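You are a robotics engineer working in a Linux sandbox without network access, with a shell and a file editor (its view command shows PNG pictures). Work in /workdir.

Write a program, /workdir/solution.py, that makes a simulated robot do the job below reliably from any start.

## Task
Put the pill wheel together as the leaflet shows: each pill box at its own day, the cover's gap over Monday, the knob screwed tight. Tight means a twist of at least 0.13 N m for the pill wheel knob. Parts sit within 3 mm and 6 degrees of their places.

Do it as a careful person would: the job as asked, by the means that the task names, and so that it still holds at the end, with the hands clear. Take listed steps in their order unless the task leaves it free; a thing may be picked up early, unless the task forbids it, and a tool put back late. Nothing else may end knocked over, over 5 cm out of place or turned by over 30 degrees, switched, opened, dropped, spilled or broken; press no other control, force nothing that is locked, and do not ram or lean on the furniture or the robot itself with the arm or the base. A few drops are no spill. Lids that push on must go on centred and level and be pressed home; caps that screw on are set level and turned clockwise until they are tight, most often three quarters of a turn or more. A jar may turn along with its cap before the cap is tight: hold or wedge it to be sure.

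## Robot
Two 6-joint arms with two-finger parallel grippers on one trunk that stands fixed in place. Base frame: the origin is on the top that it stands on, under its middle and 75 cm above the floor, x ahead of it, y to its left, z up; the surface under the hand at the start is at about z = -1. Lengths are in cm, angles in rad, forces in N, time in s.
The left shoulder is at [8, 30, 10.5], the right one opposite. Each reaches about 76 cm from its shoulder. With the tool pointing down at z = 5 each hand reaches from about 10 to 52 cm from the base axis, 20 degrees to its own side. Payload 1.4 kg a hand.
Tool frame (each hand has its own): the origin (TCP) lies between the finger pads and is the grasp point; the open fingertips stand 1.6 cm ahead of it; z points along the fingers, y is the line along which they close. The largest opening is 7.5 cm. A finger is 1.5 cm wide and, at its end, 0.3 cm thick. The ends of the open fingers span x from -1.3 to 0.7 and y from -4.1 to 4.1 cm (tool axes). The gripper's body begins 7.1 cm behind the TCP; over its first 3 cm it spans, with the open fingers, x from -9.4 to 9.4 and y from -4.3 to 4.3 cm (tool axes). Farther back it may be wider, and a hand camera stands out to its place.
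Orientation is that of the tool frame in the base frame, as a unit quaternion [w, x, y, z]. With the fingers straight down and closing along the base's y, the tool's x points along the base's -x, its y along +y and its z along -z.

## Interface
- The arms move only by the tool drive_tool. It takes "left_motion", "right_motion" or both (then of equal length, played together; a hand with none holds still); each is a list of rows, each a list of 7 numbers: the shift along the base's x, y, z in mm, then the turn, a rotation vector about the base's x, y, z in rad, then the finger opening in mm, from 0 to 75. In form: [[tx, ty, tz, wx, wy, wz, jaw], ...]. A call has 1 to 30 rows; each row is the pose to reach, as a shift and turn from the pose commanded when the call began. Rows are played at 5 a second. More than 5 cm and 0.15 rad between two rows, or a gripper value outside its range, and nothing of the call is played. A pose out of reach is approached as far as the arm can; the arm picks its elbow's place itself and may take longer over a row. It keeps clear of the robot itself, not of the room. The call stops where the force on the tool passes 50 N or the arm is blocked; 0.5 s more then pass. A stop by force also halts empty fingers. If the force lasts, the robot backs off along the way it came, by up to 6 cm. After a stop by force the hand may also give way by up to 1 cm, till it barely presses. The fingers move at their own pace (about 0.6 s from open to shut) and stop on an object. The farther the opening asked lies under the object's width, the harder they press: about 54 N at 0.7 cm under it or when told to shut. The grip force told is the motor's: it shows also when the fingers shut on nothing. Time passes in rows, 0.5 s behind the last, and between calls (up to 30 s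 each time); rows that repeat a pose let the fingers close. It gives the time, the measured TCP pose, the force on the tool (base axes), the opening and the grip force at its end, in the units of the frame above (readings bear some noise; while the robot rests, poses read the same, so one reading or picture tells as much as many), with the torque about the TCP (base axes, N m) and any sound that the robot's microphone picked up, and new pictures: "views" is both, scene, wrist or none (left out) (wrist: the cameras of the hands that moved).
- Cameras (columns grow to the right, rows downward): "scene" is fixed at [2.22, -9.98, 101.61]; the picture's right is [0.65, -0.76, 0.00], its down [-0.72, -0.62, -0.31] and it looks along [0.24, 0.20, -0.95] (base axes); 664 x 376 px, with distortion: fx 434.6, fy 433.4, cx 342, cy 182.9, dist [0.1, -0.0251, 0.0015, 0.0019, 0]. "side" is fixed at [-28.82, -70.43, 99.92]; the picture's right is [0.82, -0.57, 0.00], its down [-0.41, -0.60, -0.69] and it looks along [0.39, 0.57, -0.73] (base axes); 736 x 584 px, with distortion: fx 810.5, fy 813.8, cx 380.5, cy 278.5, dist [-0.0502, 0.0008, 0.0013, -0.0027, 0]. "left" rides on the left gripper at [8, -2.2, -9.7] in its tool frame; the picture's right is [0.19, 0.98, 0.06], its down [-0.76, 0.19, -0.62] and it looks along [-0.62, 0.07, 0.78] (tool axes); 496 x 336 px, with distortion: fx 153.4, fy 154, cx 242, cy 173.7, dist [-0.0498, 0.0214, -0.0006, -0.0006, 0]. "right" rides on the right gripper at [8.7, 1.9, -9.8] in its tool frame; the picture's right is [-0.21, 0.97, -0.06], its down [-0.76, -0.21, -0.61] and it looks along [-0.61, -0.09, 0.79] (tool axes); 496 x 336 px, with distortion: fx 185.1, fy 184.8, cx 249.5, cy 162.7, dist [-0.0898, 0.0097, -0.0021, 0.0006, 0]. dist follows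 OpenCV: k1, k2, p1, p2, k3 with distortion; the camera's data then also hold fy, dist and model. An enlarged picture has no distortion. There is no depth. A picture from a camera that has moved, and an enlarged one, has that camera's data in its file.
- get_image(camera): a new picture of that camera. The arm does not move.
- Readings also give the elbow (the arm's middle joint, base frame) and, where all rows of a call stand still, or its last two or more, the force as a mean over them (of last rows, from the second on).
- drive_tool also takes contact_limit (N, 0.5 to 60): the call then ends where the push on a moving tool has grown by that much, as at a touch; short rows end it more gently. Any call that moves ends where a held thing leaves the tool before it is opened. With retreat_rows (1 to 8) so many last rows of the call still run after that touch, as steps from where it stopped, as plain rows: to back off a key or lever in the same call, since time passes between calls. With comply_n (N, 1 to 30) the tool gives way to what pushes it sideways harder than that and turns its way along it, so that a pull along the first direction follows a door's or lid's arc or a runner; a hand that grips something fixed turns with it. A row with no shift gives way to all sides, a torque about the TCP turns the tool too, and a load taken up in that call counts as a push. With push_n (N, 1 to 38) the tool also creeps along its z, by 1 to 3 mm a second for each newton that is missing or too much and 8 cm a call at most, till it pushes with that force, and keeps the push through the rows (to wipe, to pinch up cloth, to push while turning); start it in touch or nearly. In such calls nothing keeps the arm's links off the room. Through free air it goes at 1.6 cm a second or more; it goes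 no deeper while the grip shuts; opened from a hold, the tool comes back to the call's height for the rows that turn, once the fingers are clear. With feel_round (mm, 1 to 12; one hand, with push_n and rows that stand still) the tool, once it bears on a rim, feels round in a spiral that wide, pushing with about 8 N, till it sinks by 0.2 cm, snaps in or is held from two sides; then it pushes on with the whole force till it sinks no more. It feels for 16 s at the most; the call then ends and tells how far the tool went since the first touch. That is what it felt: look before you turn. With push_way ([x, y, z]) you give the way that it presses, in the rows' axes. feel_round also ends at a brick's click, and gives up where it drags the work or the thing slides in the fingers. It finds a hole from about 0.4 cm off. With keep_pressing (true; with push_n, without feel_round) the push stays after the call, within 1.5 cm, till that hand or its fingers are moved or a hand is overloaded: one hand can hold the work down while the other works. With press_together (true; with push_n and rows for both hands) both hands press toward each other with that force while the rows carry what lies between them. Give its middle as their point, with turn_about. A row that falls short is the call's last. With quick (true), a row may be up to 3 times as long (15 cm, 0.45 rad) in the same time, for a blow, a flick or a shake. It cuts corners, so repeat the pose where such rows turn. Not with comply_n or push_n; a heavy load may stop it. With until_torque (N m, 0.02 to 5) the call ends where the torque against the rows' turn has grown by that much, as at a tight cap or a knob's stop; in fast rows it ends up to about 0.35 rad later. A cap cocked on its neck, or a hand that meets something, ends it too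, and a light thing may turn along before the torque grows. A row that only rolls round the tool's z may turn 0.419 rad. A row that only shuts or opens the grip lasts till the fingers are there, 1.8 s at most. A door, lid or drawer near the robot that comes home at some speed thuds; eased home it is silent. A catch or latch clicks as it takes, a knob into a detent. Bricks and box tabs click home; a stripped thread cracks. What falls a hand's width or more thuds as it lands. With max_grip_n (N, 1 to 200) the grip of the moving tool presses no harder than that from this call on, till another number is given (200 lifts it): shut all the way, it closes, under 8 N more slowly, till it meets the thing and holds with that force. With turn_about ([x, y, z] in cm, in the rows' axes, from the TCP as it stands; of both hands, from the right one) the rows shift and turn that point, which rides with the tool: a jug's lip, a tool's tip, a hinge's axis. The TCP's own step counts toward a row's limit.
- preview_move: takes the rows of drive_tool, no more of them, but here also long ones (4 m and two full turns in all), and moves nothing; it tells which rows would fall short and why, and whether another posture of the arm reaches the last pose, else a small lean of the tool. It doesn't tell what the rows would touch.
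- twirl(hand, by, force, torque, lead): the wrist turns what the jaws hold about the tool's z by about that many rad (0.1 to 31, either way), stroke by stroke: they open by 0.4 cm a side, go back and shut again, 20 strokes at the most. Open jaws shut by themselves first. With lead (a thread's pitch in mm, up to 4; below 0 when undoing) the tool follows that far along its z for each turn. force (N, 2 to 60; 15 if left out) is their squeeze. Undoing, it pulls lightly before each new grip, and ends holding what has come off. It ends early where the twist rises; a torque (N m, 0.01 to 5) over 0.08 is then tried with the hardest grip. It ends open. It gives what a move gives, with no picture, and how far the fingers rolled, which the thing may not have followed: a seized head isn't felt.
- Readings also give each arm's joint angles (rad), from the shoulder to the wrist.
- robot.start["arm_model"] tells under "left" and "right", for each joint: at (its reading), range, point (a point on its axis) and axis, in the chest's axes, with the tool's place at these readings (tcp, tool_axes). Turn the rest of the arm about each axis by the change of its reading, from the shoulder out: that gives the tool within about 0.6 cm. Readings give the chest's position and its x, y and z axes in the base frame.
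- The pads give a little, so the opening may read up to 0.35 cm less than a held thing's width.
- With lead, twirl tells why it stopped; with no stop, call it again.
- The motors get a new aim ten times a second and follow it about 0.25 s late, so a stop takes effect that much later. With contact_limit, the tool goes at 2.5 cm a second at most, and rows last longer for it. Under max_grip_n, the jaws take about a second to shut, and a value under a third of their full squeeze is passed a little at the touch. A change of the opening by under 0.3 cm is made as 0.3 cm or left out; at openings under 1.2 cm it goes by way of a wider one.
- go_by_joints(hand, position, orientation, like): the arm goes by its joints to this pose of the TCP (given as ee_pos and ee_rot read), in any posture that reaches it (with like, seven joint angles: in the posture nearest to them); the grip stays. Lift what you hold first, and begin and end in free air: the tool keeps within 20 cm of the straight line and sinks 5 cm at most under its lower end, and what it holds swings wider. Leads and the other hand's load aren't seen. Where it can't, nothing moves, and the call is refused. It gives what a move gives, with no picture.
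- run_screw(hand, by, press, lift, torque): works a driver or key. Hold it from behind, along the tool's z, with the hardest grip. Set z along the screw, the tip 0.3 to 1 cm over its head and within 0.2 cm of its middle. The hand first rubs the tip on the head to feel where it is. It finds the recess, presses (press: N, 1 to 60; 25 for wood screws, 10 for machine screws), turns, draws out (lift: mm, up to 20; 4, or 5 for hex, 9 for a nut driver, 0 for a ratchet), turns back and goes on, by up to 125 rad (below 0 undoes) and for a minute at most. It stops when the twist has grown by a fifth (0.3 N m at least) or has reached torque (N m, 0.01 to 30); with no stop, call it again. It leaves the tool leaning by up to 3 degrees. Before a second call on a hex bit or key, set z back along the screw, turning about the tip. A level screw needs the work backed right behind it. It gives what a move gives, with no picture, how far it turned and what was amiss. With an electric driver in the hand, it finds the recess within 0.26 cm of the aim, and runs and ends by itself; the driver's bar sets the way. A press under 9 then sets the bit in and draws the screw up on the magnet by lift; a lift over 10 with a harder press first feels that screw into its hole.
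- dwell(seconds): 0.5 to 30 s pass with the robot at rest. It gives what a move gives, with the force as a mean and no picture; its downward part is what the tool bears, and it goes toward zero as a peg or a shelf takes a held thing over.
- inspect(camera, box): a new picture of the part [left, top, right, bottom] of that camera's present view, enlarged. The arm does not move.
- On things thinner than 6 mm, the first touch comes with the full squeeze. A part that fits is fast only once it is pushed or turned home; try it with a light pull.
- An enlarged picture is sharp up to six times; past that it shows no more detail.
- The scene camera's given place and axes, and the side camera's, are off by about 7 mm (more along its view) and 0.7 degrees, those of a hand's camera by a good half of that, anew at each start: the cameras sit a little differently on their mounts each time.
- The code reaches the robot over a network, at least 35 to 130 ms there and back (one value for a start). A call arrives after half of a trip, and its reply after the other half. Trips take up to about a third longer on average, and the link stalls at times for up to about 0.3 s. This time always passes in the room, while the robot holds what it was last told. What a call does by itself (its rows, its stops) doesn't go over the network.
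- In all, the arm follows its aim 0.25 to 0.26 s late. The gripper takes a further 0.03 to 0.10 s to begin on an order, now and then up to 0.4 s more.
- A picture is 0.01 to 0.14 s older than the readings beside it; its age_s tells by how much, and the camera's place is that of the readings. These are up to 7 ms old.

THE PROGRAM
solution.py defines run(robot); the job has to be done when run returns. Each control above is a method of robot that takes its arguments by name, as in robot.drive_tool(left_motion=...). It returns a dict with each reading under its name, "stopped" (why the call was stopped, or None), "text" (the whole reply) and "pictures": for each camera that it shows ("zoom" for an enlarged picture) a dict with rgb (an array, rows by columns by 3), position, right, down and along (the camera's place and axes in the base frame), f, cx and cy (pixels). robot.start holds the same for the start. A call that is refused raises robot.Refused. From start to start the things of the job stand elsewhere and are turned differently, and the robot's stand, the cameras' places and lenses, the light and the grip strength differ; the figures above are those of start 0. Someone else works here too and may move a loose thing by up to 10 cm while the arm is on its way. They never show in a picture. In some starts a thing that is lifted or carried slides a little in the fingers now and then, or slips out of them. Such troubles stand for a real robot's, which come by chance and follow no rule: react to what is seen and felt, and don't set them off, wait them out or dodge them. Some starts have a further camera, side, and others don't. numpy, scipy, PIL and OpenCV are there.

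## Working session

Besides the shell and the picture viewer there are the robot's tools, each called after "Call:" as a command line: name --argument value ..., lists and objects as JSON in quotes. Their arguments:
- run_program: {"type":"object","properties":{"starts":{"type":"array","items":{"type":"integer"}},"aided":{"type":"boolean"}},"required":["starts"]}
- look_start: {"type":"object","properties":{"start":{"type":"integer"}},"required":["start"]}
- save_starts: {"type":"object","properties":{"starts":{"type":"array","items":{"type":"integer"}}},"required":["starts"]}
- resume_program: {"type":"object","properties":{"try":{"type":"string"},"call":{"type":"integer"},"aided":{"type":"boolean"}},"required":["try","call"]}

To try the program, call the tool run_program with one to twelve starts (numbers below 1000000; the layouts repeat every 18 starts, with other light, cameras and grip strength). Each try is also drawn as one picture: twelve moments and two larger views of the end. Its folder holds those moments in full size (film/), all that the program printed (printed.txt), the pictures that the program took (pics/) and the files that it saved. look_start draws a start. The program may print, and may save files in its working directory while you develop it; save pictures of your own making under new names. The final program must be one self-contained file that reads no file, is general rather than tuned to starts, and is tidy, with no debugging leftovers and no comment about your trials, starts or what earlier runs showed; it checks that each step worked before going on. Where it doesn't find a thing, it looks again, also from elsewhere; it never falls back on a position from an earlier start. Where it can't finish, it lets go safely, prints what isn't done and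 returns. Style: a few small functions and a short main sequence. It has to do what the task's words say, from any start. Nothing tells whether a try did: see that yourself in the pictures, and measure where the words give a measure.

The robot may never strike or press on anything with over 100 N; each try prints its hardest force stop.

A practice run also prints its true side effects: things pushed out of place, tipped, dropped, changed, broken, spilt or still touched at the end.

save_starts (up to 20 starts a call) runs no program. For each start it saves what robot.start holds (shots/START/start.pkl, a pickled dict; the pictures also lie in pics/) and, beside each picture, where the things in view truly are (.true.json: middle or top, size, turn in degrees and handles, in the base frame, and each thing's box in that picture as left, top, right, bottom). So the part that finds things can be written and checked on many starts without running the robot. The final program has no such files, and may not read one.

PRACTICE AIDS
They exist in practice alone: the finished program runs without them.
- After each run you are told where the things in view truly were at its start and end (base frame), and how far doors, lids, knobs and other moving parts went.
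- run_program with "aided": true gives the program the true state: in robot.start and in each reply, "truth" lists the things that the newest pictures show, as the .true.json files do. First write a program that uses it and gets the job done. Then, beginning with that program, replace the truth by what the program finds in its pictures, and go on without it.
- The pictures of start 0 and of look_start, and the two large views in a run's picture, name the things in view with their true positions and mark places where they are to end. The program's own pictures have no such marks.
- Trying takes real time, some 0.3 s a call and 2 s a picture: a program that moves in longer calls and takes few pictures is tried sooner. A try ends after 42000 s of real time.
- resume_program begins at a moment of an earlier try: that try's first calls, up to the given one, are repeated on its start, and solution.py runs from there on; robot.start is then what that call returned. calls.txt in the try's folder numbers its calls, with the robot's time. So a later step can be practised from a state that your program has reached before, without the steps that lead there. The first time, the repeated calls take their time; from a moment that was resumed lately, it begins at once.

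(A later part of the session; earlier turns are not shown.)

Call:
run_program --starts '[363,364,365,366,367,368,369,370,371,372,373,379]'

```text
start 363: the simulator could not run this start; take another

start 364: the program ran to its end; ended at 1237 s after 719 calls; force stops 0; side effects: none; picture: runs/052_start364/film.png
truly, at the start (base frame, cm): pill wheel base middle [34.5, -10.3, 3.4], turned -111.0 degrees; monday pill box middle [23.8, -27.0, 1.1], turned 9.0 degrees; tuesday pill box middle [36.5, -29.5, 1.1], turned -41.0 degrees; wednesday pill box middle [26.6, 8.7, 1.1], turned 88.0 degrees; thursday pill box middle [12.7, 19.8, 1.1], turned -147.0 degrees; friday pill box middle [41.8, -38.8, 1.1], turned 90.0 degrees; saturday pill box middle [36.2, 6.7, 1.1], turned -2.0 degrees; sunday pill box middle [27.7, 17.3, 1.1], turned 129.0 degrees; pill wheel cover middle [22.3, -43.5, 0.3], turned 55.0 degrees; pill wheel knob middle [37.7, 14.6, 0.5], turned 167.0 degrees; pill wheel leaflet middle [62.0, -20.6, 13.0], turned -91.0 degrees; coaster middle [63.7, 32.9, -0.3], turned -98.0 degrees; medicine box middle [67.4, -54.1, 0.6], turned -48.0 degrees; medicine box middle [58.6, -66.3, 0.6], turned -137.0 degrees
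truly, at the end (base frame, cm): pill wheel base middle [34.4, -10.3, 3.4], turned -111.0 degrees; monday pill box middle [29.8, -8.5, 2.9], turned 159.0 degrees; tuesday pill box middle [32.9, -5.6, 2.9], turned 108.0 degrees; wednesday pill box middle [37.1, -6.2, 2.9], turned 57.0 degrees; thursday pill box middle [39.2, -9.9, 2.9], turned 5.0 degrees; friday pill box middle [37.7, -13.9, 2.9], turned -47.0 degrees; saturday pill box middle [33.6, -15.1, 2.9], turned -98.0 degrees; sunday pill box middle [30.2, -12.8, 2.9], turned -149.0 degrees; pill wheel cover middle [34.7, -10.4, 5.5], turned 159.0 degrees; pill wheel knob middle [34.4, -10.3, 7.4], turned 55.0 degrees
The pill wheel is put together.

start 365: the program ran to its end; ended at 1379 s after 748 calls; force stops 0; side effects: none; picture: runs/052_start365/film.png
truly, at the start (base frame, cm): pill wheel base middle [36.9, -20.7, 4.2], turned 142.0 degrees; monday pill box middle [18.0, 14.6, 1.7], turned -16.0 degrees; tuesday pill box middle [12.1, -13.8, 1.7], turned 42.0 degrees; wednesday pill box middle [25.6, -2.8, 1.7], turned -137.0 degrees; thursday pill box middle [55.1, -21.2, 1.7], turned -21.0 degrees; friday pill box middle [12.2, 1.7, 1.7], turned -42.0 degrees; saturday pill box middle [23.5, -11.0, 1.7], turned 174.0 degrees; sunday pill box middle [33.9, -42.5, 1.7], turned 47.0 degrees; pill wheel cover middle [41.5, -58.3, 0.8], turned 87.0 degrees; pill wheel knob middle [48.3, -32.1, 1.1], turned -114.0 degrees; coaster middle [35.1, 30.6, 0.1], turned 5.0 degrees; pill wheel leaflet middle [65.9, -11.8, 12.2], turned -50.0 degrees; medicine box middle [82.1, -36.6, 1.0], turned -23.0 degrees
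truly, at the end (base frame, cm): pill wheel base middle [36.9, -20.6, 4.2], turned 142.0 degrees; monday pill box middle [40.2, -16.4, 3.6], turned 52.0 degrees; tuesday pill box middle [42.2, -20.6, 3.6], turned 0.0 degrees; wednesday pill box middle [40.3, -24.7, 3.6], turned -52.0 degrees; thursday pill box middle [35.7, -25.8, 3.6], turned -103.0 degrees; friday pill box middle [32.1, -23.0, 3.6], turned -154.0 degrees; saturday pill box middle [32.1, -18.3, 3.6], turned 155.0 degrees; sunday pill box middle [35.7, -15.4, 3.6], turned 103.0 degrees; pill wheel cover middle [36.7, -20.9, 6.5], turned 52.0 degrees; pill wheel knob middle [36.9, -20.6, 8.6], turned 165.0 degrees; coaster middle [35.1, 30.6, 0.1], turned 5.0 degrees
Looking again: the cover is not where it should be.
The pill wheel is put together.

start 366: the program ran to its end; ended at 1289 s after 751 calls; force stops 0; side effects: none; picture: runs/052_start366/film.png
truly, at the start (base frame, cm): pill wheel base middle [34.4, 25.5, 3.8], turned 9.0 degrees; monday pill box middle [44.8, 42.8, 1.5], turned 32.0 degrees; tuesday pill box middle [25.8, 52.0, 1.5], turned -171.0 degrees; wednesday pill box middle [34.6, -8.7, 1.5], turned 91.0 degrees; thursday pill box middle [36.0, 68.7, 1.5], turned -69.0 degrees; friday pill box middle [48.0, 16.1, 1.5], turned 130.0 degrees; saturday pill box middle [34.5, 2.1, 1.5], turned -20.0 degrees; sunday pill box middle [25.8, 41.4, 1.5], turned -154.0 degrees; pill wheel cover middle [16.0, 0.4, 0.7], turned -2.0 degrees; pill wheel knob middle [52.6, 54.1, 0.9], turned -94.0 degrees; medicine box middle [67.6, -24.1, 1.1], turned -127.0 degrees; pill wheel leaflet middle [66.7, 13.3, 13.5], turned -91.0 degrees; medicine box middle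 [67.2, -37.7, 1.2], turned -109.0 degrees
truly, at the end (base frame, cm): pill wheel base middle [34.5, 25.8, 3.8], turned 8.0 degrees; monday pill box middle [35.3, 21.1, 3.2], turned -81.0 degrees; tuesday pill box middle [31.3, 22.3, 3.2], turned -134.0 degrees; wednesday pill box middle [29.8, 26.1, 3.2], turned 176.0 degrees; thursday pill box middle [31.9, 29.7, 3.2], turned 124.0 degrees; friday pill box middle [36.0, 30.3, 3.2], turned 73.0 degrees; saturday pill box middle [39.0, 27.5, 3.2], turned 20.0 degrees; sunday pill box middle [38.6, 23.4, 3.2], turned -30.0 degrees; pill wheel cover middle [34.4, 26.1, 5.7], turned -82.0 degrees; pill wheel knob middle [34.5, 25.8, 7.6], turned 15.0 degrees
Looking again: the left arm was stopped: stopped in row 5 (left hand): the held thing left the tool; the commanded pose is now the measured one.
The pill wheel is put together.

start 367: the program ran to its end; ended at 1333 s after 776 calls; force stops 0; side effects: none; picture: runs/052_start367/film.png
truly, at the start (base frame, cm): pill wheel base middle [30.3, -0.3, 3.1], turned 168.0 degrees; monday pill box middle [37.5, 18.7, 0.8], turned 149.0 degrees; tuesday pill box middle [37.4, 32.0, 0.8], turned -155.0 degrees; wednesday pill box middle [47.8, -25.0, 0.8], turned 96.0 degrees; thursday pill box middle [24.1, 24.8, 0.8], turned 180.0 degrees; friday pill box middle [44.7, -16.7, 0.8], turned 174.0 degrees; saturday pill box middle [27.1, 14.3, 0.8], turned -176.0 degrees; sunday pill box middle [14.5, -11.1, 0.8], turned -165.0 degrees; pill wheel cover middle [25.9, -33.7, 0.0], turned 20.0 degrees; pill wheel knob middle [16.2, 34.9, 0.2], turned -141.0 degrees; pill wheel leaflet middle [56.7, 14.3, 11.5], turned -73.0 degrees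; medicine box middle [65.0, -37.9, 0.3], turned -50.0 degrees; medicine box middle [65.2, -51.3, 0.4], turned -150.0 degrees
truly, at the end (base frame, cm): pill wheel base middle [30.5, -0.2, 3.1], turned 167.0 degrees; monday pill box middle [31.6, 4.4, 2.5], turned 77.0 degrees; tuesday pill box middle [34.8, 1.8, 2.5], turned 26.0 degrees; wednesday pill box middle [34.8, -2.4, 2.5], turned -26.0 degrees; thursday pill box middle [31.5, -4.8, 2.5], turned -77.0 degrees; friday pill box middle [27.5, -4.0, 2.5], turned -129.0 degrees; saturday pill box middle [25.7, -0.2, 2.5], turned 180.0 degrees; sunday pill box middle [27.5, 3.5, 2.5], turned 128.0 degrees; pill wheel cover middle [30.4, -0.6, 5.1], turned 78.0 degrees; pill wheel knob middle [30.5, -0.2, 7.0], turned -131.0 degrees
Looking again: the Saturday box is not where it should be.
The pill wheel is put together.

start 368: the program ran to its end; ended at 1923 s after 990 calls; force stops 0; side effects: none; picture: runs/052_start368/film.png
truly, at the start (base frame, cm): pill wheel base middle [30.9, -11.6, 3.6], turned -170.0 degrees; monday pill box middle [9.0, 9.9, 1.4], turned 9.0 degrees; tuesday pill box middle [38.8, 28.6, 1.4], turned -141.0 degrees; wednesday pill box middle [16.5, -26.2, 1.4], turned 166.0 degrees; thursday pill box middle [24.0, -28.5, 1.4], turned 138.0 degrees; friday pill box middle [41.1, -36.3, 1.4], turned 117.0 degrees; saturday pill box middle [29.1, 3.4, 1.4], turned -179.0 degrees; sunday pill box middle [25.2, 14.0, 1.4], turned -145.0 degrees; pill wheel cover middle [13.7, -46.8, 0.6], turned 43.0 degrees; pill wheel knob middle [17.6, 6.2, 0.8], turned 130.0 degrees; pill wheel leaflet middle [55.8, -13.5, 12.7], turned -95.0 degrees; coaster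 middle [59.6, 41.3, 0.0], turned -35.0 degrees; medicine box middle [62.0, -51.3, 1.1], turned -55.0 degrees; medicine box middle [60.1, -67.5, 1.0], turned -62.0 degrees
truly, at the end (base frame, cm): pill wheel base middle [30.4, -10.9, 3.6], turned -170.0 degrees; monday pill box middle [29.5, -6.3, 3.1], turned 100.0 degrees; tuesday pill box middle [33.5, -7.4, 3.1], turned 48.0 degrees; wednesday pill box middle [35.0, -11.1, 3.1], turned -3.0 degrees; thursday pill box middle [33.1, -14.6, 3.1], turned -54.0 degrees; friday pill box middle [29.1, -15.4, 3.1], turned -106.0 degrees; saturday pill box middle [26.1, -12.7, 3.1], turned -157.0 degrees; sunday pill box middle [26.3, -8.6, 3.1], turned 151.0 degrees; pill wheel cover middle [30.5, -11.2, 5.6], turned 101.0 degrees; pill wheel knob middle [30.4, -10.9, 7.5], turned 18.0 degrees
Looking again: the Sunday box is nowhere in sight.
Looking again: the right arm was stopped: stopped in row 5 (right hand): the held thing left the tool; the commanded pose is now the measured one.
The pill wheel is put together.

start 369: the program ran to its end; ended at 1253 s after 701 calls; force stops 0; side effects: none; picture: runs/052_start369/film.png
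truly, at the start (base frame, cm): pill wheel base middle [37.5, -11.9, 3.3], turned -83.0 degrees; monday pill box middle [34.3, 0.1, 1.1], turned 172.0 degrees; tuesday pill box middle [33.9, 15.5, 1.1], turned -74.0 degrees; wednesday pill box middle [38.0, -27.6, 1.1], turned 142.0 degrees; thursday pill box middle [26.4, -31.3, 1.1], turned 89.0 degrees; friday pill box middle [39.9, -44.6, 1.1], turned -75.0 degrees; saturday pill box middle [41.9, 5.4, 1.1], turned -10.0 degrees; sunday pill box middle [19.9, -1.7, 1.1], turned 88.0 degrees; pill wheel cover middle [21.4, -47.3, 0.3], turned 54.0 degrees; pill wheel knob middle [27.8, 15.1, 0.5], turned 131.0 degrees; coaster middle [62.5, 27.3, -0.3], turned -71.0 degrees; pill wheel leaflet middle [60.3, -8.6, 12.7], turned -97.0 degrees; medicine box middle [61.7, -55.9, 0.7], turned -102.0 degrees
truly, at the end (base frame, cm): pill wheel base middle [37.0, -11.3, 3.3], turned -84.0 degrees; monday pill box middle [32.4, -11.8, 2.7], turned -174.0 degrees; tuesday pill box middle [33.7, -8.0, 2.7], turned 135.0 degrees; wednesday pill box middle [37.5, -6.6, 2.7], turned 84.0 degrees; thursday pill box middle [40.9, -8.8, 2.7], turned 32.0 degrees; friday pill box middle [41.4, -12.8, 2.7], turned -19.0 degrees; saturday pill box middle [38.5, -15.7, 2.7], turned -71.0 degrees; sunday pill box middle [34.5, -15.2, 2.7], turned -122.0 degrees; pill wheel cover middle [37.4, -11.3, 5.2], turned -174.0 degrees; pill wheel knob middle [37.0, -11.3, 7.1], turned -62.0 degrees
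The pill wheel is put together.

start 370: the program ran to its end; ended at 1224 s after 733 calls; force stops 0; side effects: none; picture: runs/052_start370/film.png
truly, at the start (base frame, cm): pill wheel base middle [30.0, -3.8, 3.2], turned -104.0 degrees; monday pill box middle [11.8, 13.9, 0.9], turned 152.0 degrees; tuesday pill box middle [40.9, -33.6, 0.9], turned 85.0 degrees; wednesday pill box middle [36.3, 33.5, 0.9], turned -38.0 degrees; thursday pill box middle [15.2, -22.3, 0.9], turned 1.0 degrees; friday pill box middle [36.2, -19.7, 0.9], turned 55.0 degrees; saturday pill box middle [37.3, 12.3, 0.9], turned 141.0 degrees; sunday pill box middle [22.1, 15.6, 0.9], turned -175.0 degrees; pill wheel cover middle [21.7, -39.0, 0.1], turned 35.0 degrees; pill wheel knob middle [37.7, 23.4, 0.4], turned 55.0 degrees; medicine box middle [58.2, -45.8, 0.5], turned -105.0 degrees; coaster middle [62.2, 42.3, -0.4], turned 54.0 degrees; pill wheel leaflet middle [59.8, -6.2, 12.7], turned -88.0 degrees; medicine box middle [63.2, -62.0, 0.6], turned -142.0 degrees
truly, at the end (base frame, cm): pill wheel base middle [29.4, -3.2, 3.2], turned -106.0 degrees; monday pill box middle [24.8, -1.9, 2.7], turned 164.0 degrees; tuesday pill box middle [27.5, 1.2, 2.7], turned 113.0 degrees; wednesday pill box middle [31.6, 1.0, 2.7], turned 62.0 degrees; thursday pill box middle [34.1, -2.3, 2.7], turned 11.0 degrees; friday pill box middle [32.9, -6.3, 2.7], turned -41.0 degrees; saturday pill box middle [29.2, -8.0, 2.7], turned -92.0 degrees; sunday pill box middle [25.5, -6.0, 2.7], turned -144.0 degrees; pill wheel cover middle [29.7, -3.3, 5.2], turned 164.0 degrees; pill wheel knob middle [29.4, -3.2, 7.1], turned 147.0 degrees
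The pill wheel is put together.

start 371: the program ran to its end; ended at 1253 s after 724 calls; force stops 0; side effects: none; picture: runs/052_start371/film.png
truly, at the start (base frame, cm): pill wheel base middle [39.5, -14.0, 3.8], turned -21.0 degrees; monday pill box middle [31.6, 7.3, 1.6], turned -7.0 degrees; tuesday pill box middle [19.4, -15.5, 1.6], turned 13.0 degrees; wednesday pill box middle [63.5, -31.3, 1.6], turned -178.0 degrees; thursday pill box middle [13.6, 0.1, 1.6], turned 94.0 degrees; friday pill box middle [5.7, 12.6, 1.6], turned -56.0 degrees; saturday pill box middle [30.4, -2.6, 1.6], turned -146.0 degrees; sunday pill box middle [27.6, -36.2, 1.6], turned 92.0 degrees; pill wheel cover middle [41.0, -55.7, 0.8], turned 88.0 degrees; pill wheel knob middle [47.9, -37.6, 1.0], turned 153.0 degrees; coaster middle [34.7, 31.0, 0.2], turned -64.0 degrees; pill wheel leaflet middle [62.5, -1.8, 14.0], turned -50.0 degrees
truly, at the end (base frame, cm): pill wheel base middle [39.0, -13.6, 3.8], turned -21.0 degrees; monday pill box middle [37.3, -18.0, 3.3], turned -111.0 degrees; tuesday pill box middle [34.5, -15.0, 3.3], turned -162.0 degrees; wednesday pill box middle [35.1, -11.0, 3.3], turned 146.0 degrees; thursday pill box middle [38.7, -8.8, 3.3], turned 95.0 degrees; friday pill box middle [42.5, -10.3, 3.3], turned 44.0 degrees; saturday pill box middle [43.6, -14.2, 3.3], turned -8.0 degrees; sunday pill box middle [41.4, -17.7, 3.3], turned -59.0 degrees; pill wheel cover middle [39.2, -13.3, 5.8], turned -111.0 degrees; pill wheel knob middle [39.0, -13.6, 7.7], turned 98.0 degrees; coaster middle [34.7, 31.0, 0.2], turned -64.0 degrees
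The pill wheel is put together.

start 372: the program ran to its end; ended at 1420 s after 874 calls; force stops 0; side effects: none; picture: runs/052_start372/film.png
truly, at the start (base frame, cm): pill wheel base middle [34.5, -0.1, 3.0], turned -160.0 degrees; monday pill box middle [17.9, 16.8, 0.7], turned -169.0 degrees; tuesday pill box middle [37.8, 13.7, 0.7], turned 82.0 degrees; wednesday pill box middle [46.3, 23.1, 0.7], turned 81.0 degrees; thursday pill box middle [28.1, 16.5, 0.7], turned 148.0 degrees; friday pill box middle [45.0, -32.3, 0.7], turned 110.0 degrees; saturday pill box middle [21.5, 34.5, 0.7], turned 16.0 degrees; sunday pill box middle [17.4, -19.7, 0.7], turned 42.0 degrees; pill wheel cover middle [26.5, -36.5, -0.1], turned 61.0 degrees; pill wheel knob middle [25.4, -18.4, 0.2], turned 128.0 degrees; pill wheel leaflet middle [58.3, -5.4, 13.4], turned -83.0 degrees; medicine box middle [67.4, -37.1, 0.3], turned -135.0 degrees; coaster middle [61.1, 54.1, -0.6], turned -12.0 degrees; medicine box middle [72.1, -52.4, 0.4], turned -145.0 degrees
truly, at the end (base frame, cm): pill wheel base middle [35.9, 0.3, 3.0], turned -168.0 degrees; monday pill box middle [34.9, 4.9, 2.4], turned 102.0 degrees; tuesday pill box middle [38.9, 3.9, 2.4], turned 51.0 degrees; wednesday pill box middle [40.7, 0.2, 2.4], turned -1.0 degrees; thursday pill box middle [38.9, -3.5, 2.4], turned -52.0 degrees; friday pill box middle [34.9, -4.4, 2.4], turned -104.0 degrees; saturday pill box middle [31.7, -1.7, 2.4], turned -155.0 degrees; sunday pill box middle [31.7, 2.4, 2.4], turned 154.0 degrees; pill wheel cover middle [36.0, -0.1, 5.0], turned 102.0 degrees; pill wheel knob middle [35.9, 0.3, 6.9], turned 44.0 degrees
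The pill wheel is put together.

start 373: the program ran to its end; ended at 1246 s after 755 calls; force stops 0; side effects: none; picture: runs/052_start373/film.png
truly, at the start (base frame, cm): pill wheel base middle [31.0, -8.1, 3.3], turned -84.0 degrees; monday pill box middle [37.3, 23.6, 0.9], turned 141.0 degrees; tuesday pill box middle [46.7, -32.7, 0.9], turned -70.0 degrees; wednesday pill box middle [33.5, 13.6, 0.9], turned 144.0 degrees; thursday pill box middle [26.3, -28.4, 0.9], turned -15.0 degrees; friday pill box middle [28.9, 21.8, 0.9], turned -175.0 degrees; saturday pill box middle [31.6, 38.9, 0.9], turned 85.0 degrees; sunday pill box middle [15.5, -0.5, 0.9], turned -138.0 degrees; pill wheel cover middle [27.5, -43.3, 0.0], turned 56.0 degrees; pill wheel knob middle [35.0, -21.5, 0.3], turned 167.0 degrees; coaster middle [58.8, 36.3, -0.6], turned -119.0 degrees; medicine box middle [63.0, -45.2, 0.4], turned -100.0 degrees; pill wheel leaflet middle [55.7, 2.4, 13.2], turned -93.0 degrees; medicine box middle [64.3, -62.1, 0.4], turned -108.0 degrees
truly, at the end (base frame, cm): pill wheel base middle [30.8, -7.8, 3.3], turned -85.0 degrees; monday pill box middle [25.7, -8.2, 2.7], turned -175.0 degrees; tuesday pill box middle [27.3, -4.0, 2.7], turned 133.0 degrees; wednesday pill box middle [31.5, -2.6, 2.7], turned 82.0 degrees; thursday pill box middle [35.2, -5.2, 2.7], turned 31.0 degrees; friday pill box middle [35.6, -9.6, 2.7], turned -20.0 degrees; saturday pill box middle [32.4, -12.6, 2.7], turned -72.0 degrees; sunday pill box middle [28.0, -12.0, 2.7], turned -124.0 degrees; pill wheel cover middle [31.2, -7.7, 5.4], turned -175.0 degrees; pill wheel knob middle [30.8, -7.8, 7.5], turned -124.0 degrees
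The pill wheel is put together.

start 379: the program ran to its end; ended at 1305 s after 776 calls; force stops 0; side effects: none; picture: runs/052_start379/film.png
truly, at the start (base frame, cm): pill wheel base middle [41.2, 19.2, 2.9], turned -66.0 degrees; monday pill box middle [43.4, 38.0, 0.6], turned 2.0 degrees; tuesday pill box middle [37.7, 3.9, 0.6], turned 167.0 degrees; wednesday pill box middle [20.5, 3.1, 0.6], turned -153.0 degrees; thursday pill box middle [49.4, 34.2, 0.6], turned -98.0 degrees; friday pill box middle [20.3, 39.0, 0.6], turned -125.0 degrees; saturday pill box middle [38.7, -13.7, 0.6], turned -79.0 degrees; sunday pill box middle [35.6, 37.8, 0.6], turned 89.0 degrees; pill wheel cover middle [24.5, -18.2, -0.2], turned 42.0 degrees; pill wheel knob middle [32.1, 43.3, 0.1], turned -21.0 degrees; medicine box middle [62.5, -21.7, 0.2], turned -78.0 degrees; pill wheel leaflet middle [65.8, 15.5, 13.0], turned -94.0 degrees; medicine box middle [68.6, -44.3, 0.2], turned -140.0 degrees; coaster middle [62.9, 62.9, -0.7], turned -62.0 degrees
truly, at the end (base frame, cm): pill wheel base middle [41.7, 20.3, 2.9], turned -69.0 degrees; monday pill box middle [37.4, 18.6, 2.3], turned -159.0 degrees; tuesday pill box middle [37.8, 22.7, 2.3], turned 149.0 degrees; wednesday pill box middle [41.1, 24.9, 2.3], turned 98.0 degrees; thursday pill box middle [45.0, 23.7, 2.3], turned 46.0 degrees; friday pill box middle [46.4, 19.9, 2.3], turned -5.0 degrees; saturday pill box middle [44.4, 16.4, 2.3], turned -57.0 degrees; sunday pill box middle [40.3, 15.8, 2.3], turned -107.0 degrees; pill wheel cover middle [42.1, 20.4, 4.8], turned -159.0 degrees; pill wheel knob middle [41.7, 20.3, 6.7], turned -74.0 degrees
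The pill wheel is put together.
```

```bash
cd /workdir && ls && cat build.sh && wc -l src/*.py && grep -h "STROKE.*True$" runs/052*/log.txt | head -40
```

```text
__pycache__
build.sh
dev
lst.py
mont.py
pics
runs
shots
solution.py
src
start0
v
#!/bin/bash
cd /workdir; cat src/p[0-9]*.py > dev/sol.py; cp dev/sol.py solution.py
for h in "$@"; do cat dev/$h >> solution.py; done
python3 -m py_compile solution.py
  142 src/p1_shapes.py
  244 src/p2_vision.py
  203 src/p3_arm.py
  273 src/p4_bench.py
  190 src/p5_survey.py
  118 src/p6_plan.py
  289 src/p7_task.py
 1459 total
[709 1208s] STROKE gap 2.99 True (0.14 0.17 0.46) True
[738 1352s] STROKE gap 3.25 True (0.22 0.47) True
[741 1262s] STROKE gap 2.88 True (0.05 0.06 0.10 0.19 0.45) True
[766 1300s] STROKE gap 2.92 True (0.07 0.08 0.09 0.16 0.16 0.79) True
[980 1895s] STROKE gap 2.9 True (0.53) True
[692 1225s] STROKE gap 2.8 True (0.07 0.04 0.07 0.07 0.12 0.19 0.24 0.49) True
[723 1195s] STROKE gap 2.87 True (0.12 0.11 0.13 0.16 0.19 0.55) True
[714 1223s] STROKE gap 2.85 True (0.16 0.18 0.52) True
[864 1388s] STROKE gap 2.9 True (0.18 0.56) True
[746 1219s] STROKE gap 3.19 True (0.05 0.08 0.17 0.21 0.22 0.71) True
[766 1275s] STROKE gap 2.83 True (0.07 0.05 0.10 0.06 0.07 0.12 0.16 0.49) True
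```

```bash
cd /workdir && cat src/p1_shapes.py src/p2_vision.py
```

```text
"""Assembles the pill wheel: the seven boxes, then the cover, then the knob.

The scene camera finds the parts. The hand cameras measure a held part and the wheel
side by side, by fitting their outlines, so errors of the arm's readings drop out.
Lengths are in cm, angles in rad; poses are 4 x 4 matrices.
"""
from contextlib import suppress
from dataclasses import dataclass, field, replace
from functools import partial
from itertools import product

import cv2
import numpy as np
from numpy.linalg import inv, norm
from scipy.ndimage import gaussian_filter1d
from scipy.optimize import least_squares
from scipy.spatial import ConvexHull
from scipy.spatial.transform import Rotation

DAYS = {"Monday": (175, 42, 38), "Tuesday": (200, 100, 35), "Wednesday": (205, 170, 38),
        "Thursday": (62, 125, 65), "Friday": (60, 92, 158), "Saturday": (108, 60, 128),
        "Sunday": (210, 115, 143)}
TEAL, WHITE = (55, 135, 123), (172, 165, 153)
SECTOR = 2 * np.pi / 7

# Heights of a wheel 19.6 across; all sizes of the kit go with one measured scale.
FLOOR, WALL, SHOULDER, POST = 1.47, 2.215, 5.02, 8.0
BOX_HEIGHT, HUB_HEIGHT = 3.46, 1.76
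BOX_RADIUS = 5.16  # from the wheel's axis to a box's middle
TIGHT = 0.22  # N m of twist beyond that of the free thread; 0.13 are asked for


class Setback(Exception):
    """A step did not work out; it may after a fresh look."""


# ---------------------------------------------------------------- geometry

def pose(shift=(0, 0, 0), turn=(0, 0, 0)):
    matrix = np.eye(4)
    matrix[:3, :3] = Rotation.from_rotvec(turn).as_matrix()
    matrix[:3, 3] = shift
    return matrix


def yawed(angle, shift=(0, 0, 0)):
    return pose(shift, (0, 0, angle))


def raised(poses, height):
    return pose((0, 0, height)) @ poses


def yaw_of(frame):
    return np.arctan2(frame[1, 0], frame[0, 0])


def tilt_of(frame):
    return np.arccos(np.clip(frame[..., 2, 2], -1, 1))


def apply(frames, points):
    return np.asarray(points) @ np.swapaxes(frames[..., :3, :3], -1, -2) + frames[..., None, :3, 3]


def difference(a, b):
    """The shift and the rotation vector that lead from b to a."""
    turn = a[..., :3, :3] @ np.swapaxes(b[..., :3, :3], -1, -2)
    return np.concatenate([a[..., :3, 3] - b[..., :3, 3], Rotation.from_matrix(turn).as_rotvec()], -1)


def arc(radius, first=0.0, last=2 * np.pi * 47 / 48, count=48):
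    angles = np.linspace(first, last, count)
    return np.c_[radius * np.cos(angles), radius * np.sin(angles)]


def rectangle(x0, x1, y0, y1):
    return np.array([(x0, y0), (x1, y0), (x1, y1), (x0, y1)], float)


def wedge(inner, outer, inset):
    """One day's sector, from a flat inner side to an outer arc, with its flanks inset."""
    half = inner * np.tan(SECTOR / 2) - inset / np.cos(SECTOR / 2)
    spread = SECTOR / 2 - np.arcsin(inset / outer)
    return np.vstack([(inner, -half), arc(outer, -spread, spread, 9), (inner, half)])


def prism(polygon, *heights):
    return np.vstack([np.c_[polygon, np.full(len(polygon), z)] for z in heights])


def laid(box, turn):
    """A box's corners when it lies on a side, with its lid facing along y."""
    corners = apply(pose(turn=(0, turn, 0)) @ pose((0, -BOX_HEIGHT / 2, 0), (-np.pi / 2, 0, 0)), box)
    return corners - (0, 0, corners[:, 2].min())


KNOB_HEAD = np.vstack([prism(arc(1.685 + 0.085 * np.cos(np.arange(48) * np.pi / 3)), 0.64, 2.0), prism(arc(1.36), 2.31)])
# The knob in convex pieces: its stem, and four pairs of opposite lobes.
KNOB_PIECES = [prism(arc(1.15), 0, 1)] + [KNOB_HEAD[(np.arange(144) + first) % 24 < 7] for first in (3, 9, 15, 21)]
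SHAPES = {"box": prism(wedge(3.0, 7.32, 0.21) - (BOX_RADIUS, 0), 0, BOX_HEIGHT),
          "cover": prism(arc(2.07), 0.17, HUB_HEIGHT),
          "knob": np.vstack([prism(arc(1.15), 0), KNOB_HEAD])}
LID = np.split(SHAPES["box"], 2)[1]
FALLEN = [laid(SHAPES["box"], turn) for turn in (-SECTOR / 2, np.pi / 2, -np.pi / 2)]
COVER_DISC = prism(arc(7.64), 0, 0.33)
COVER_BARS = [apply(yawed(side * 0.446), prism(rectangle(2.0, 7.55, side * 0.015, side * 0.42), 0.2, 0.31))
              for side in (1, -1)]
PLATE = np.vstack([prism(arc(9.8), 0.1, FLOOR - 0.2), prism(arc(9.65), FLOOR)])
WHEEL_BODIES = [prism(arc(7.75), 0, WALL - 0.05), prism(arc(0.95), 0, SHOULDER), prism(arc(0.42), 0, POST)]
LABEL = prism(rectangle(7.92, 9.33, -1.735, 1.735), FLOOR)
LABEL_GAPS = arc(8.9, SECTOR / 2, 6.5 * SECTOR, 7)
POCKET = prism(wedge(2.94, 7.38, 0.15), WALL)

LEAFLET_LEAN = 0.53
LEAFLET = [prism(rectangle(LEAFLET_LEAN * z - 1, 21, -21.5, 21.5), z) for z in range(0, 31, 2)]

# Cross-sections of a finger as (z, back x, front x, thickness), from the tip to the root.
FINGER = [(1.6, -0.55, 0.6, 0.27), (-1.0, -2.63, 0.65, 0.7), (-3.0, -4.6, 0.7, 1.5),
          (-5.5, -9.4, 0.7, 2.3), (-10.0, -9.4, 0.7, 2.3)]


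def finger_sections(gap, side, grow=0.0):
    return [prism(rectangle(back - grow, front + grow, side * (gap / 2 - grow), side * (gap / 2 + thick + grow)),
                  z + grow) for z, back, front, thick in FINGER]


@dataclass(eq=False)
class Part:
    name: str
    kind: str
    colour: tuple
    pose: np.ndarray = None
    seated: bool = False
    side: int = 0  # which of the FALLEN shapes a box has that lies on its side
    fallen: int = 0  # which way along y its lid then faces; 0 while it stands
    tried: list = field(default_factory=list)  # the grasps chosen for it so far

    @property
    def shape(self):
        return FALLEN[self.side] if self.fallen else SHAPES[self.kind]


# ---------------------------------------------------------------- fitting outlines to pictures

def chroma(rgb):
    logs = np.log(np.asarray(rgb, np.float32) + 15)
    return logs - logs.mean(-1, keepdims=True)


def like(colour):
    """A cue: a function of the pixels that is higher inside an outline than outside."""
    return lambda rgb: -1.6 * norm(chroma(rgb) - chroma(colour), axis=-1)


def teal(rgb):
    """Like `like`, but grey counts for no more than any other colour."""
    cue = like(TEAL)
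    return np.maximum(cue(rgb), cue(WHITE))


def pale(rgb):
    return np.log(rgb.min(-1) + 40)


def not_pale(rgb):
    return -pale(rgb)


def dark(rgb):
    return -np.log(rgb.max(-1) + 10)


class View:
    """A picture, and the camera pose that came with it."""

    def __init__(self, picture):
        self.rgb = cv2.GaussianBlur(np.asarray(picture["rgb"], np.float32), (0, 0), 0.8)
        self.size = np.array(self.rgb.shape[1::-1])
        self.focal, self.centre = picture["f"], np.array([picture["cx"], picture["cy"]])
        axes = np.transpose([picture["right"], picture["down"], picture["along"]])
        self.pose = pose(picture["position"], Rotation.from_matrix(axes).as_rotvec())

    def project(self, frame, points):
        seen = apply(frame, points)
        return seen[..., :2] / np.maximum(seen[..., 2:], 0.5) * self.focal + self.centre

    def shows(self, pixels):
        return ((pixels > 3) & (pixels < self.size - 4)).all(-1)


class Eye:
    """A camera that sits on its mount."""

    def __init__(self, robot, name):
        self.robot, self.name = robot, name
        picture = robot.start["pictures"][name]
        self.lens, self.distortion = View(picture), picture.get("dist", (0, 0))[:2]
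        self.mount = self.lens.pose

    @property
    def camera(self):
        return self.mount

    def pixels(self, points):
        """Where points show in the camera's own, distorted picture."""
        offsets = self.lens.project(inv(self.camera), points) - self.lens.centre
        bend = (norm(offsets, axis=1, keepdims=True) / self.lens.focal) ** (2, 4) @ self.distortion
        return self.lens.centre + offsets * (1 + bend[:, None].clip(-0.2, 0.2))

    def look(self, points=None):
        """A new picture without distortion, of the region round these points or of all in view."""
        size = self.lens.size
        pixels = np.array([(0, 0), size]) if points is None else self.pixels(points)
        low = np.clip(pixels.min(0), 0, size - 40)
        high = np.clip(pixels.max(0), low + 40, size)
        return View(self.robot.inspect(camera=self.name, box=[int(v) for v in (*low, *high)])["pictures"]["zoom"])

    def screens(self):
        """What always stands in its view, as convex bodies in the camera's frame."""
        return []


def sample(image, pixels):
    return cv2.remap(image, pixels.astype(np.float32), None, cv2.INTER_LINEAR, borderMode=cv2.BORDER_REPLICATE)


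def along(corners, step=0.3, longest=np.inf):
    """Points and tangents round a closed outline, leaving out sides wider than `longest`."""
    points, tangents = [], []
    for a, b in zip(corners, np.roll(corners, -1, 0)):
        if norm((b - a)[:2]) < longest:
            count = max(1, int(norm(b - a) / step))
            points += [a + (b - a) * (i + 0.75) / (count + 0.5) for i in range(count)]
            tangents += [(b - a) / norm(b - a)] * count
    return np.array(points), np.array(tangents)


def silhouette(body, frame, step=0.15, longest=np.inf):
    seen = apply(frame, body)
    return along(body[ConvexHull(seen[:, :2] / np.maximum(seen[:, 2:], 0.5)).vertices[::-1]], step, longest)


def hidden(points, bodies):
    """Which points lie behind one of the convex bodies; all in the camera's frame."""
    covered = np.zeros(len(points), bool)
    for body in bodies:
        planes = ConvexHull(body).equations
        far, near = points @ planes[:, :3].T + planes[:, 3], planes[:, 3]
        crossing = far / (far - near + 1e-12)
        enters = np.where(far > near, crossing, 0).max(1).clip(0)
        covered |= enters < np.where(far < near, crossing, 1).min(1).clip(max=1) - 0.003
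    return covered


def wheel_edges(scale, frame, days):
    """Edge groups of the wheel's base, each (points, tangents, cue), for its empty days."""
    edges = [(*along(apply(yawed(-day * SECTOR), LABEL * scale), 0.2), not_pale) for day in range(7)]
    edges += [(*along(apply(yawed(-day * SECTOR), POCKET * scale), 0.4), not_pale) for day in days]
    return edges + [(*silhouette(PLATE * scale, frame, 0.6), pale)]


def cover_edges(scale, frame):
    hub = SHAPES["cover"] * scale
    edges = [(*silhouette(bar * scale, frame), teal) for bar in COVER_BARS]
    rim = np.vstack([arc(7.64, 0.55, 2 * np.pi - 0.55, 80), arc(7.31, 2 * np.pi - 0.55, 0.55, 80)])
    edges.append((*along(prism(rim, 0.3) * scale, 0.5), pale))
    shown = [~hidden(apply(frame, points), [apply(frame, hub * 1.05)]) for points, _, _ in edges]
    edges = [(points[keep], tangents[keep], cue) for (points, tangents, cue), keep in zip(edges, shown)]
    return edges + [(*silhouette(hub, frame), pale)]


def knob_edges(scale, frame, cue):
    """The outline of each piece, where no other piece lies before or behind it."""
    edges = []
    for piece in KNOB_PIECES:
        points, tangents = silhouette(piece * scale, frame, 0.1)
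        others = [apply(frame, other * scale) for other in KNOB_PIECES if other is not piece]
        keep = ~hidden(2 * apply(frame, points), others)
        edges.append((points[keep], tangents[keep], cue))
    return edges


def shade(view, frame, body, colour):
    """How a body of about that colour shows in this picture; the colour itself where it doesn't show."""
    cue, inside = like(colour), np.linspace(body.mean(0), body, 6)[1:-1]
    rgb = sample(view.rgb, view.project(frame, inside)).reshape(-1, 3)
    shown = np.median(rgb[np.argsort(-cue(rgb))[:len(rgb) // 3]], 0)
    return shown if cue(shown) > 0.7 * cue(WHITE) else colour


def part_edges(part, shape, scale, view, frame):
    if part.kind == "cover":
        return cover_edges(scale, frame)
    cue = like(shade(view, frame, shape * scale, part.colour))
    return knob_edges(scale, frame, cue) if part.kind == "knob" else [(*silhouette(shape * scale, frame), cue)]


def finger_edges(gap):
    (tip, back, front, thin), (root, back2, front2, thick) = FINGER[:2]
    rim = np.array([(front2, thick, root), (front, thin, tip), (front, 0, tip), (back, 0, tip), (back2, 0, root)])
    rim += (0, gap / 2, 0)
    return [(*along(corners, 0.12, 3.0), dark) for corners in (rim, rim[::-1] * (1, -1, 1))]


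def visible_edges(view, frame, edges, screens):
    """For each edge group: its points in sight, their pixels, outward normals and the cue."""
    covered = hidden(apply(frame, np.vstack([group[0] for group in edges])), screens)
    for points, tangents, cue in edges:
        pixels = view.project(frame, points)
        ahead = view.project(frame, points + 0.01 * tangents) - pixels
        normals = ahead[:, ::-1] * (-1, 1) / (norm(ahead, axis=1, keepdims=True) + 1e-12)
        keep, covered = view.shows(pixels) & ~covered[:len(points)], covered[len(points):]
        if keep.any():
            yield points[keep], pixels[keep], normals[keep], cue


def find_edges(view, pixels, normals, cue, reach):
    """The likeliest edge within `reach` pixels along each normal, and how clear it is (0 to 1)."""
    steps = np.arange(-reach - 3, reach + 3.01, 0.5)
    line = pixels[:, None] + steps[:, None] * normals[:, None]
    across = normals[:, None, ::-1] * (1, -1)
    profile = np.mean([sample(view.rgb, line + k * across) for k in (-1.5, 0, 1.5)], 0)
    slope = norm(gaussian_filter1d(profile, 1.2, axis=1, order=1), axis=2)
    before, here, after, steps = slope[:, 4:-6], slope[:, 5:-5], slope[:, 6:-4], steps[5:-5]
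    level = cue(profile)
    drop = (level[:, :-10] - level[:, 10:]) * ((here >= before) & (here >= after))
    best = np.arange(len(pixels)), (drop * np.sqrt(here) * np.exp(-0.5 * (steps / reach) ** 2)).argmax(1)
    shift = steps[best[1]] + 0.25 * np.clip((before - after) / (before - 2 * here + after - 1e-9), -1, 1)[best]
    return pixels + shift[:, None] * normals, np.clip(drop[best] / 0.08 - 0.3, 0, 1)


def rough_fit(view, frame, model, reach, turns):
    """Slides the outline over the picture, by up to `reach` cm, to where it matches best."""
    per_cm = view.focal / frame[2, 3]
    blur = max(1.5, reach * per_cm / 14)
    shifts = np.array(list(product(np.linspace(-reach, reach, 31) * per_cm, repeat=2)))
    fields, tries = {}, []
    for turn in turns:
        turned, score = frame @ yawed(turn), np.zeros(len(shifts))
        for _, pixels, normals, cue in visible_edges(view, turned, *model(turned)):
            if cue not in fields:
                slope = np.dstack(np.gradient(cv2.GaussianBlur(cue(view.rgb), (0, 0), blur))[::-1])
                fields[cue] = slope / (norm(slope, axis=2, keepdims=True) + 0.05 / blur)
            score -= (sample(fields[cue], pixels + shifts[:, None]) * normals).sum((1, 2))
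        tries.append((score.max(), turned, shifts[score.argmax()]))
    _, turned, shift = max(tries, key=lambda entry: entry[0])
    return pose((*shift / per_cm, 0)) @ turned


def fit(view, guess, model, reach, spread, turns=(0,)):
    """Fits a model to a picture; gives its pose in the camera's frame and the share of edges found.

    model(frame) gives the edge groups and the bodies that may hide them; spread is how far
    the guess may be off along and about its own axes.
    """
    start = frame = rough_fit(view, guess, model, reach, turns)
    change, stiffness = np.zeros(6), np.diag(np.asarray(spread, float) ** -2)
    for width in (0.45, 0.35, 0.25, 0.17, 0.12, 0.08, 0.06):
        width = max(2.0, width * view.focal / frame[2, 3])
        groups = [(points, normals, *find_edges(view, pixels, normals, cue, width))
                  for points, pixels, normals, cue in visible_edges(view, frame, *model(frame))]
        if not groups:
            return guess, 0.0
        points, normals, targets, clarity = map(np.concatenate, zip(*groups))

        def misses(x):
            return ((view.project(start @ pose(x[:3], x[3:]), points) - targets) * normals).sum(1)

        for tolerance in np.maximum(0.6, width / np.array([2, 3, 4])):
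            miss = misses(change)
            slopes = np.array([(misses(change + 1e-5 * axis) - miss) / 1e-5 for axis in np.eye(6)])
            weighted = slopes * clarity / (tolerance + miss ** 2 / tolerance) ** 2
            change -= np.linalg.solve(weighted @ slopes.T + stiffness, weighted @ miss + stiffness @ change)
        frame = start @ pose(change[:3], change[3:])
    return frame, ((clarity > 0.3) & (abs(misses(change)) < width / 2)).sum() / max(len(points), 25)


def best_fit(view, guess, models, reach, spread, turns=(0,)):
    """Like fit; where that finds few edges, it starts again from nearer and farther off, and with the next model."""
    fits = []
    for model, farther in product(models, np.array([0, -0.5, 0.5]) * reach / norm(guess[:3, 3])):
        fits.append(fit(view, pose(farther * guess[:3, 3]) @ guess, model, reach, spread, turns))
        if fits[-1][1] > 0.75:
            break
    return max(fits, key=lambda entry: entry[1])
```

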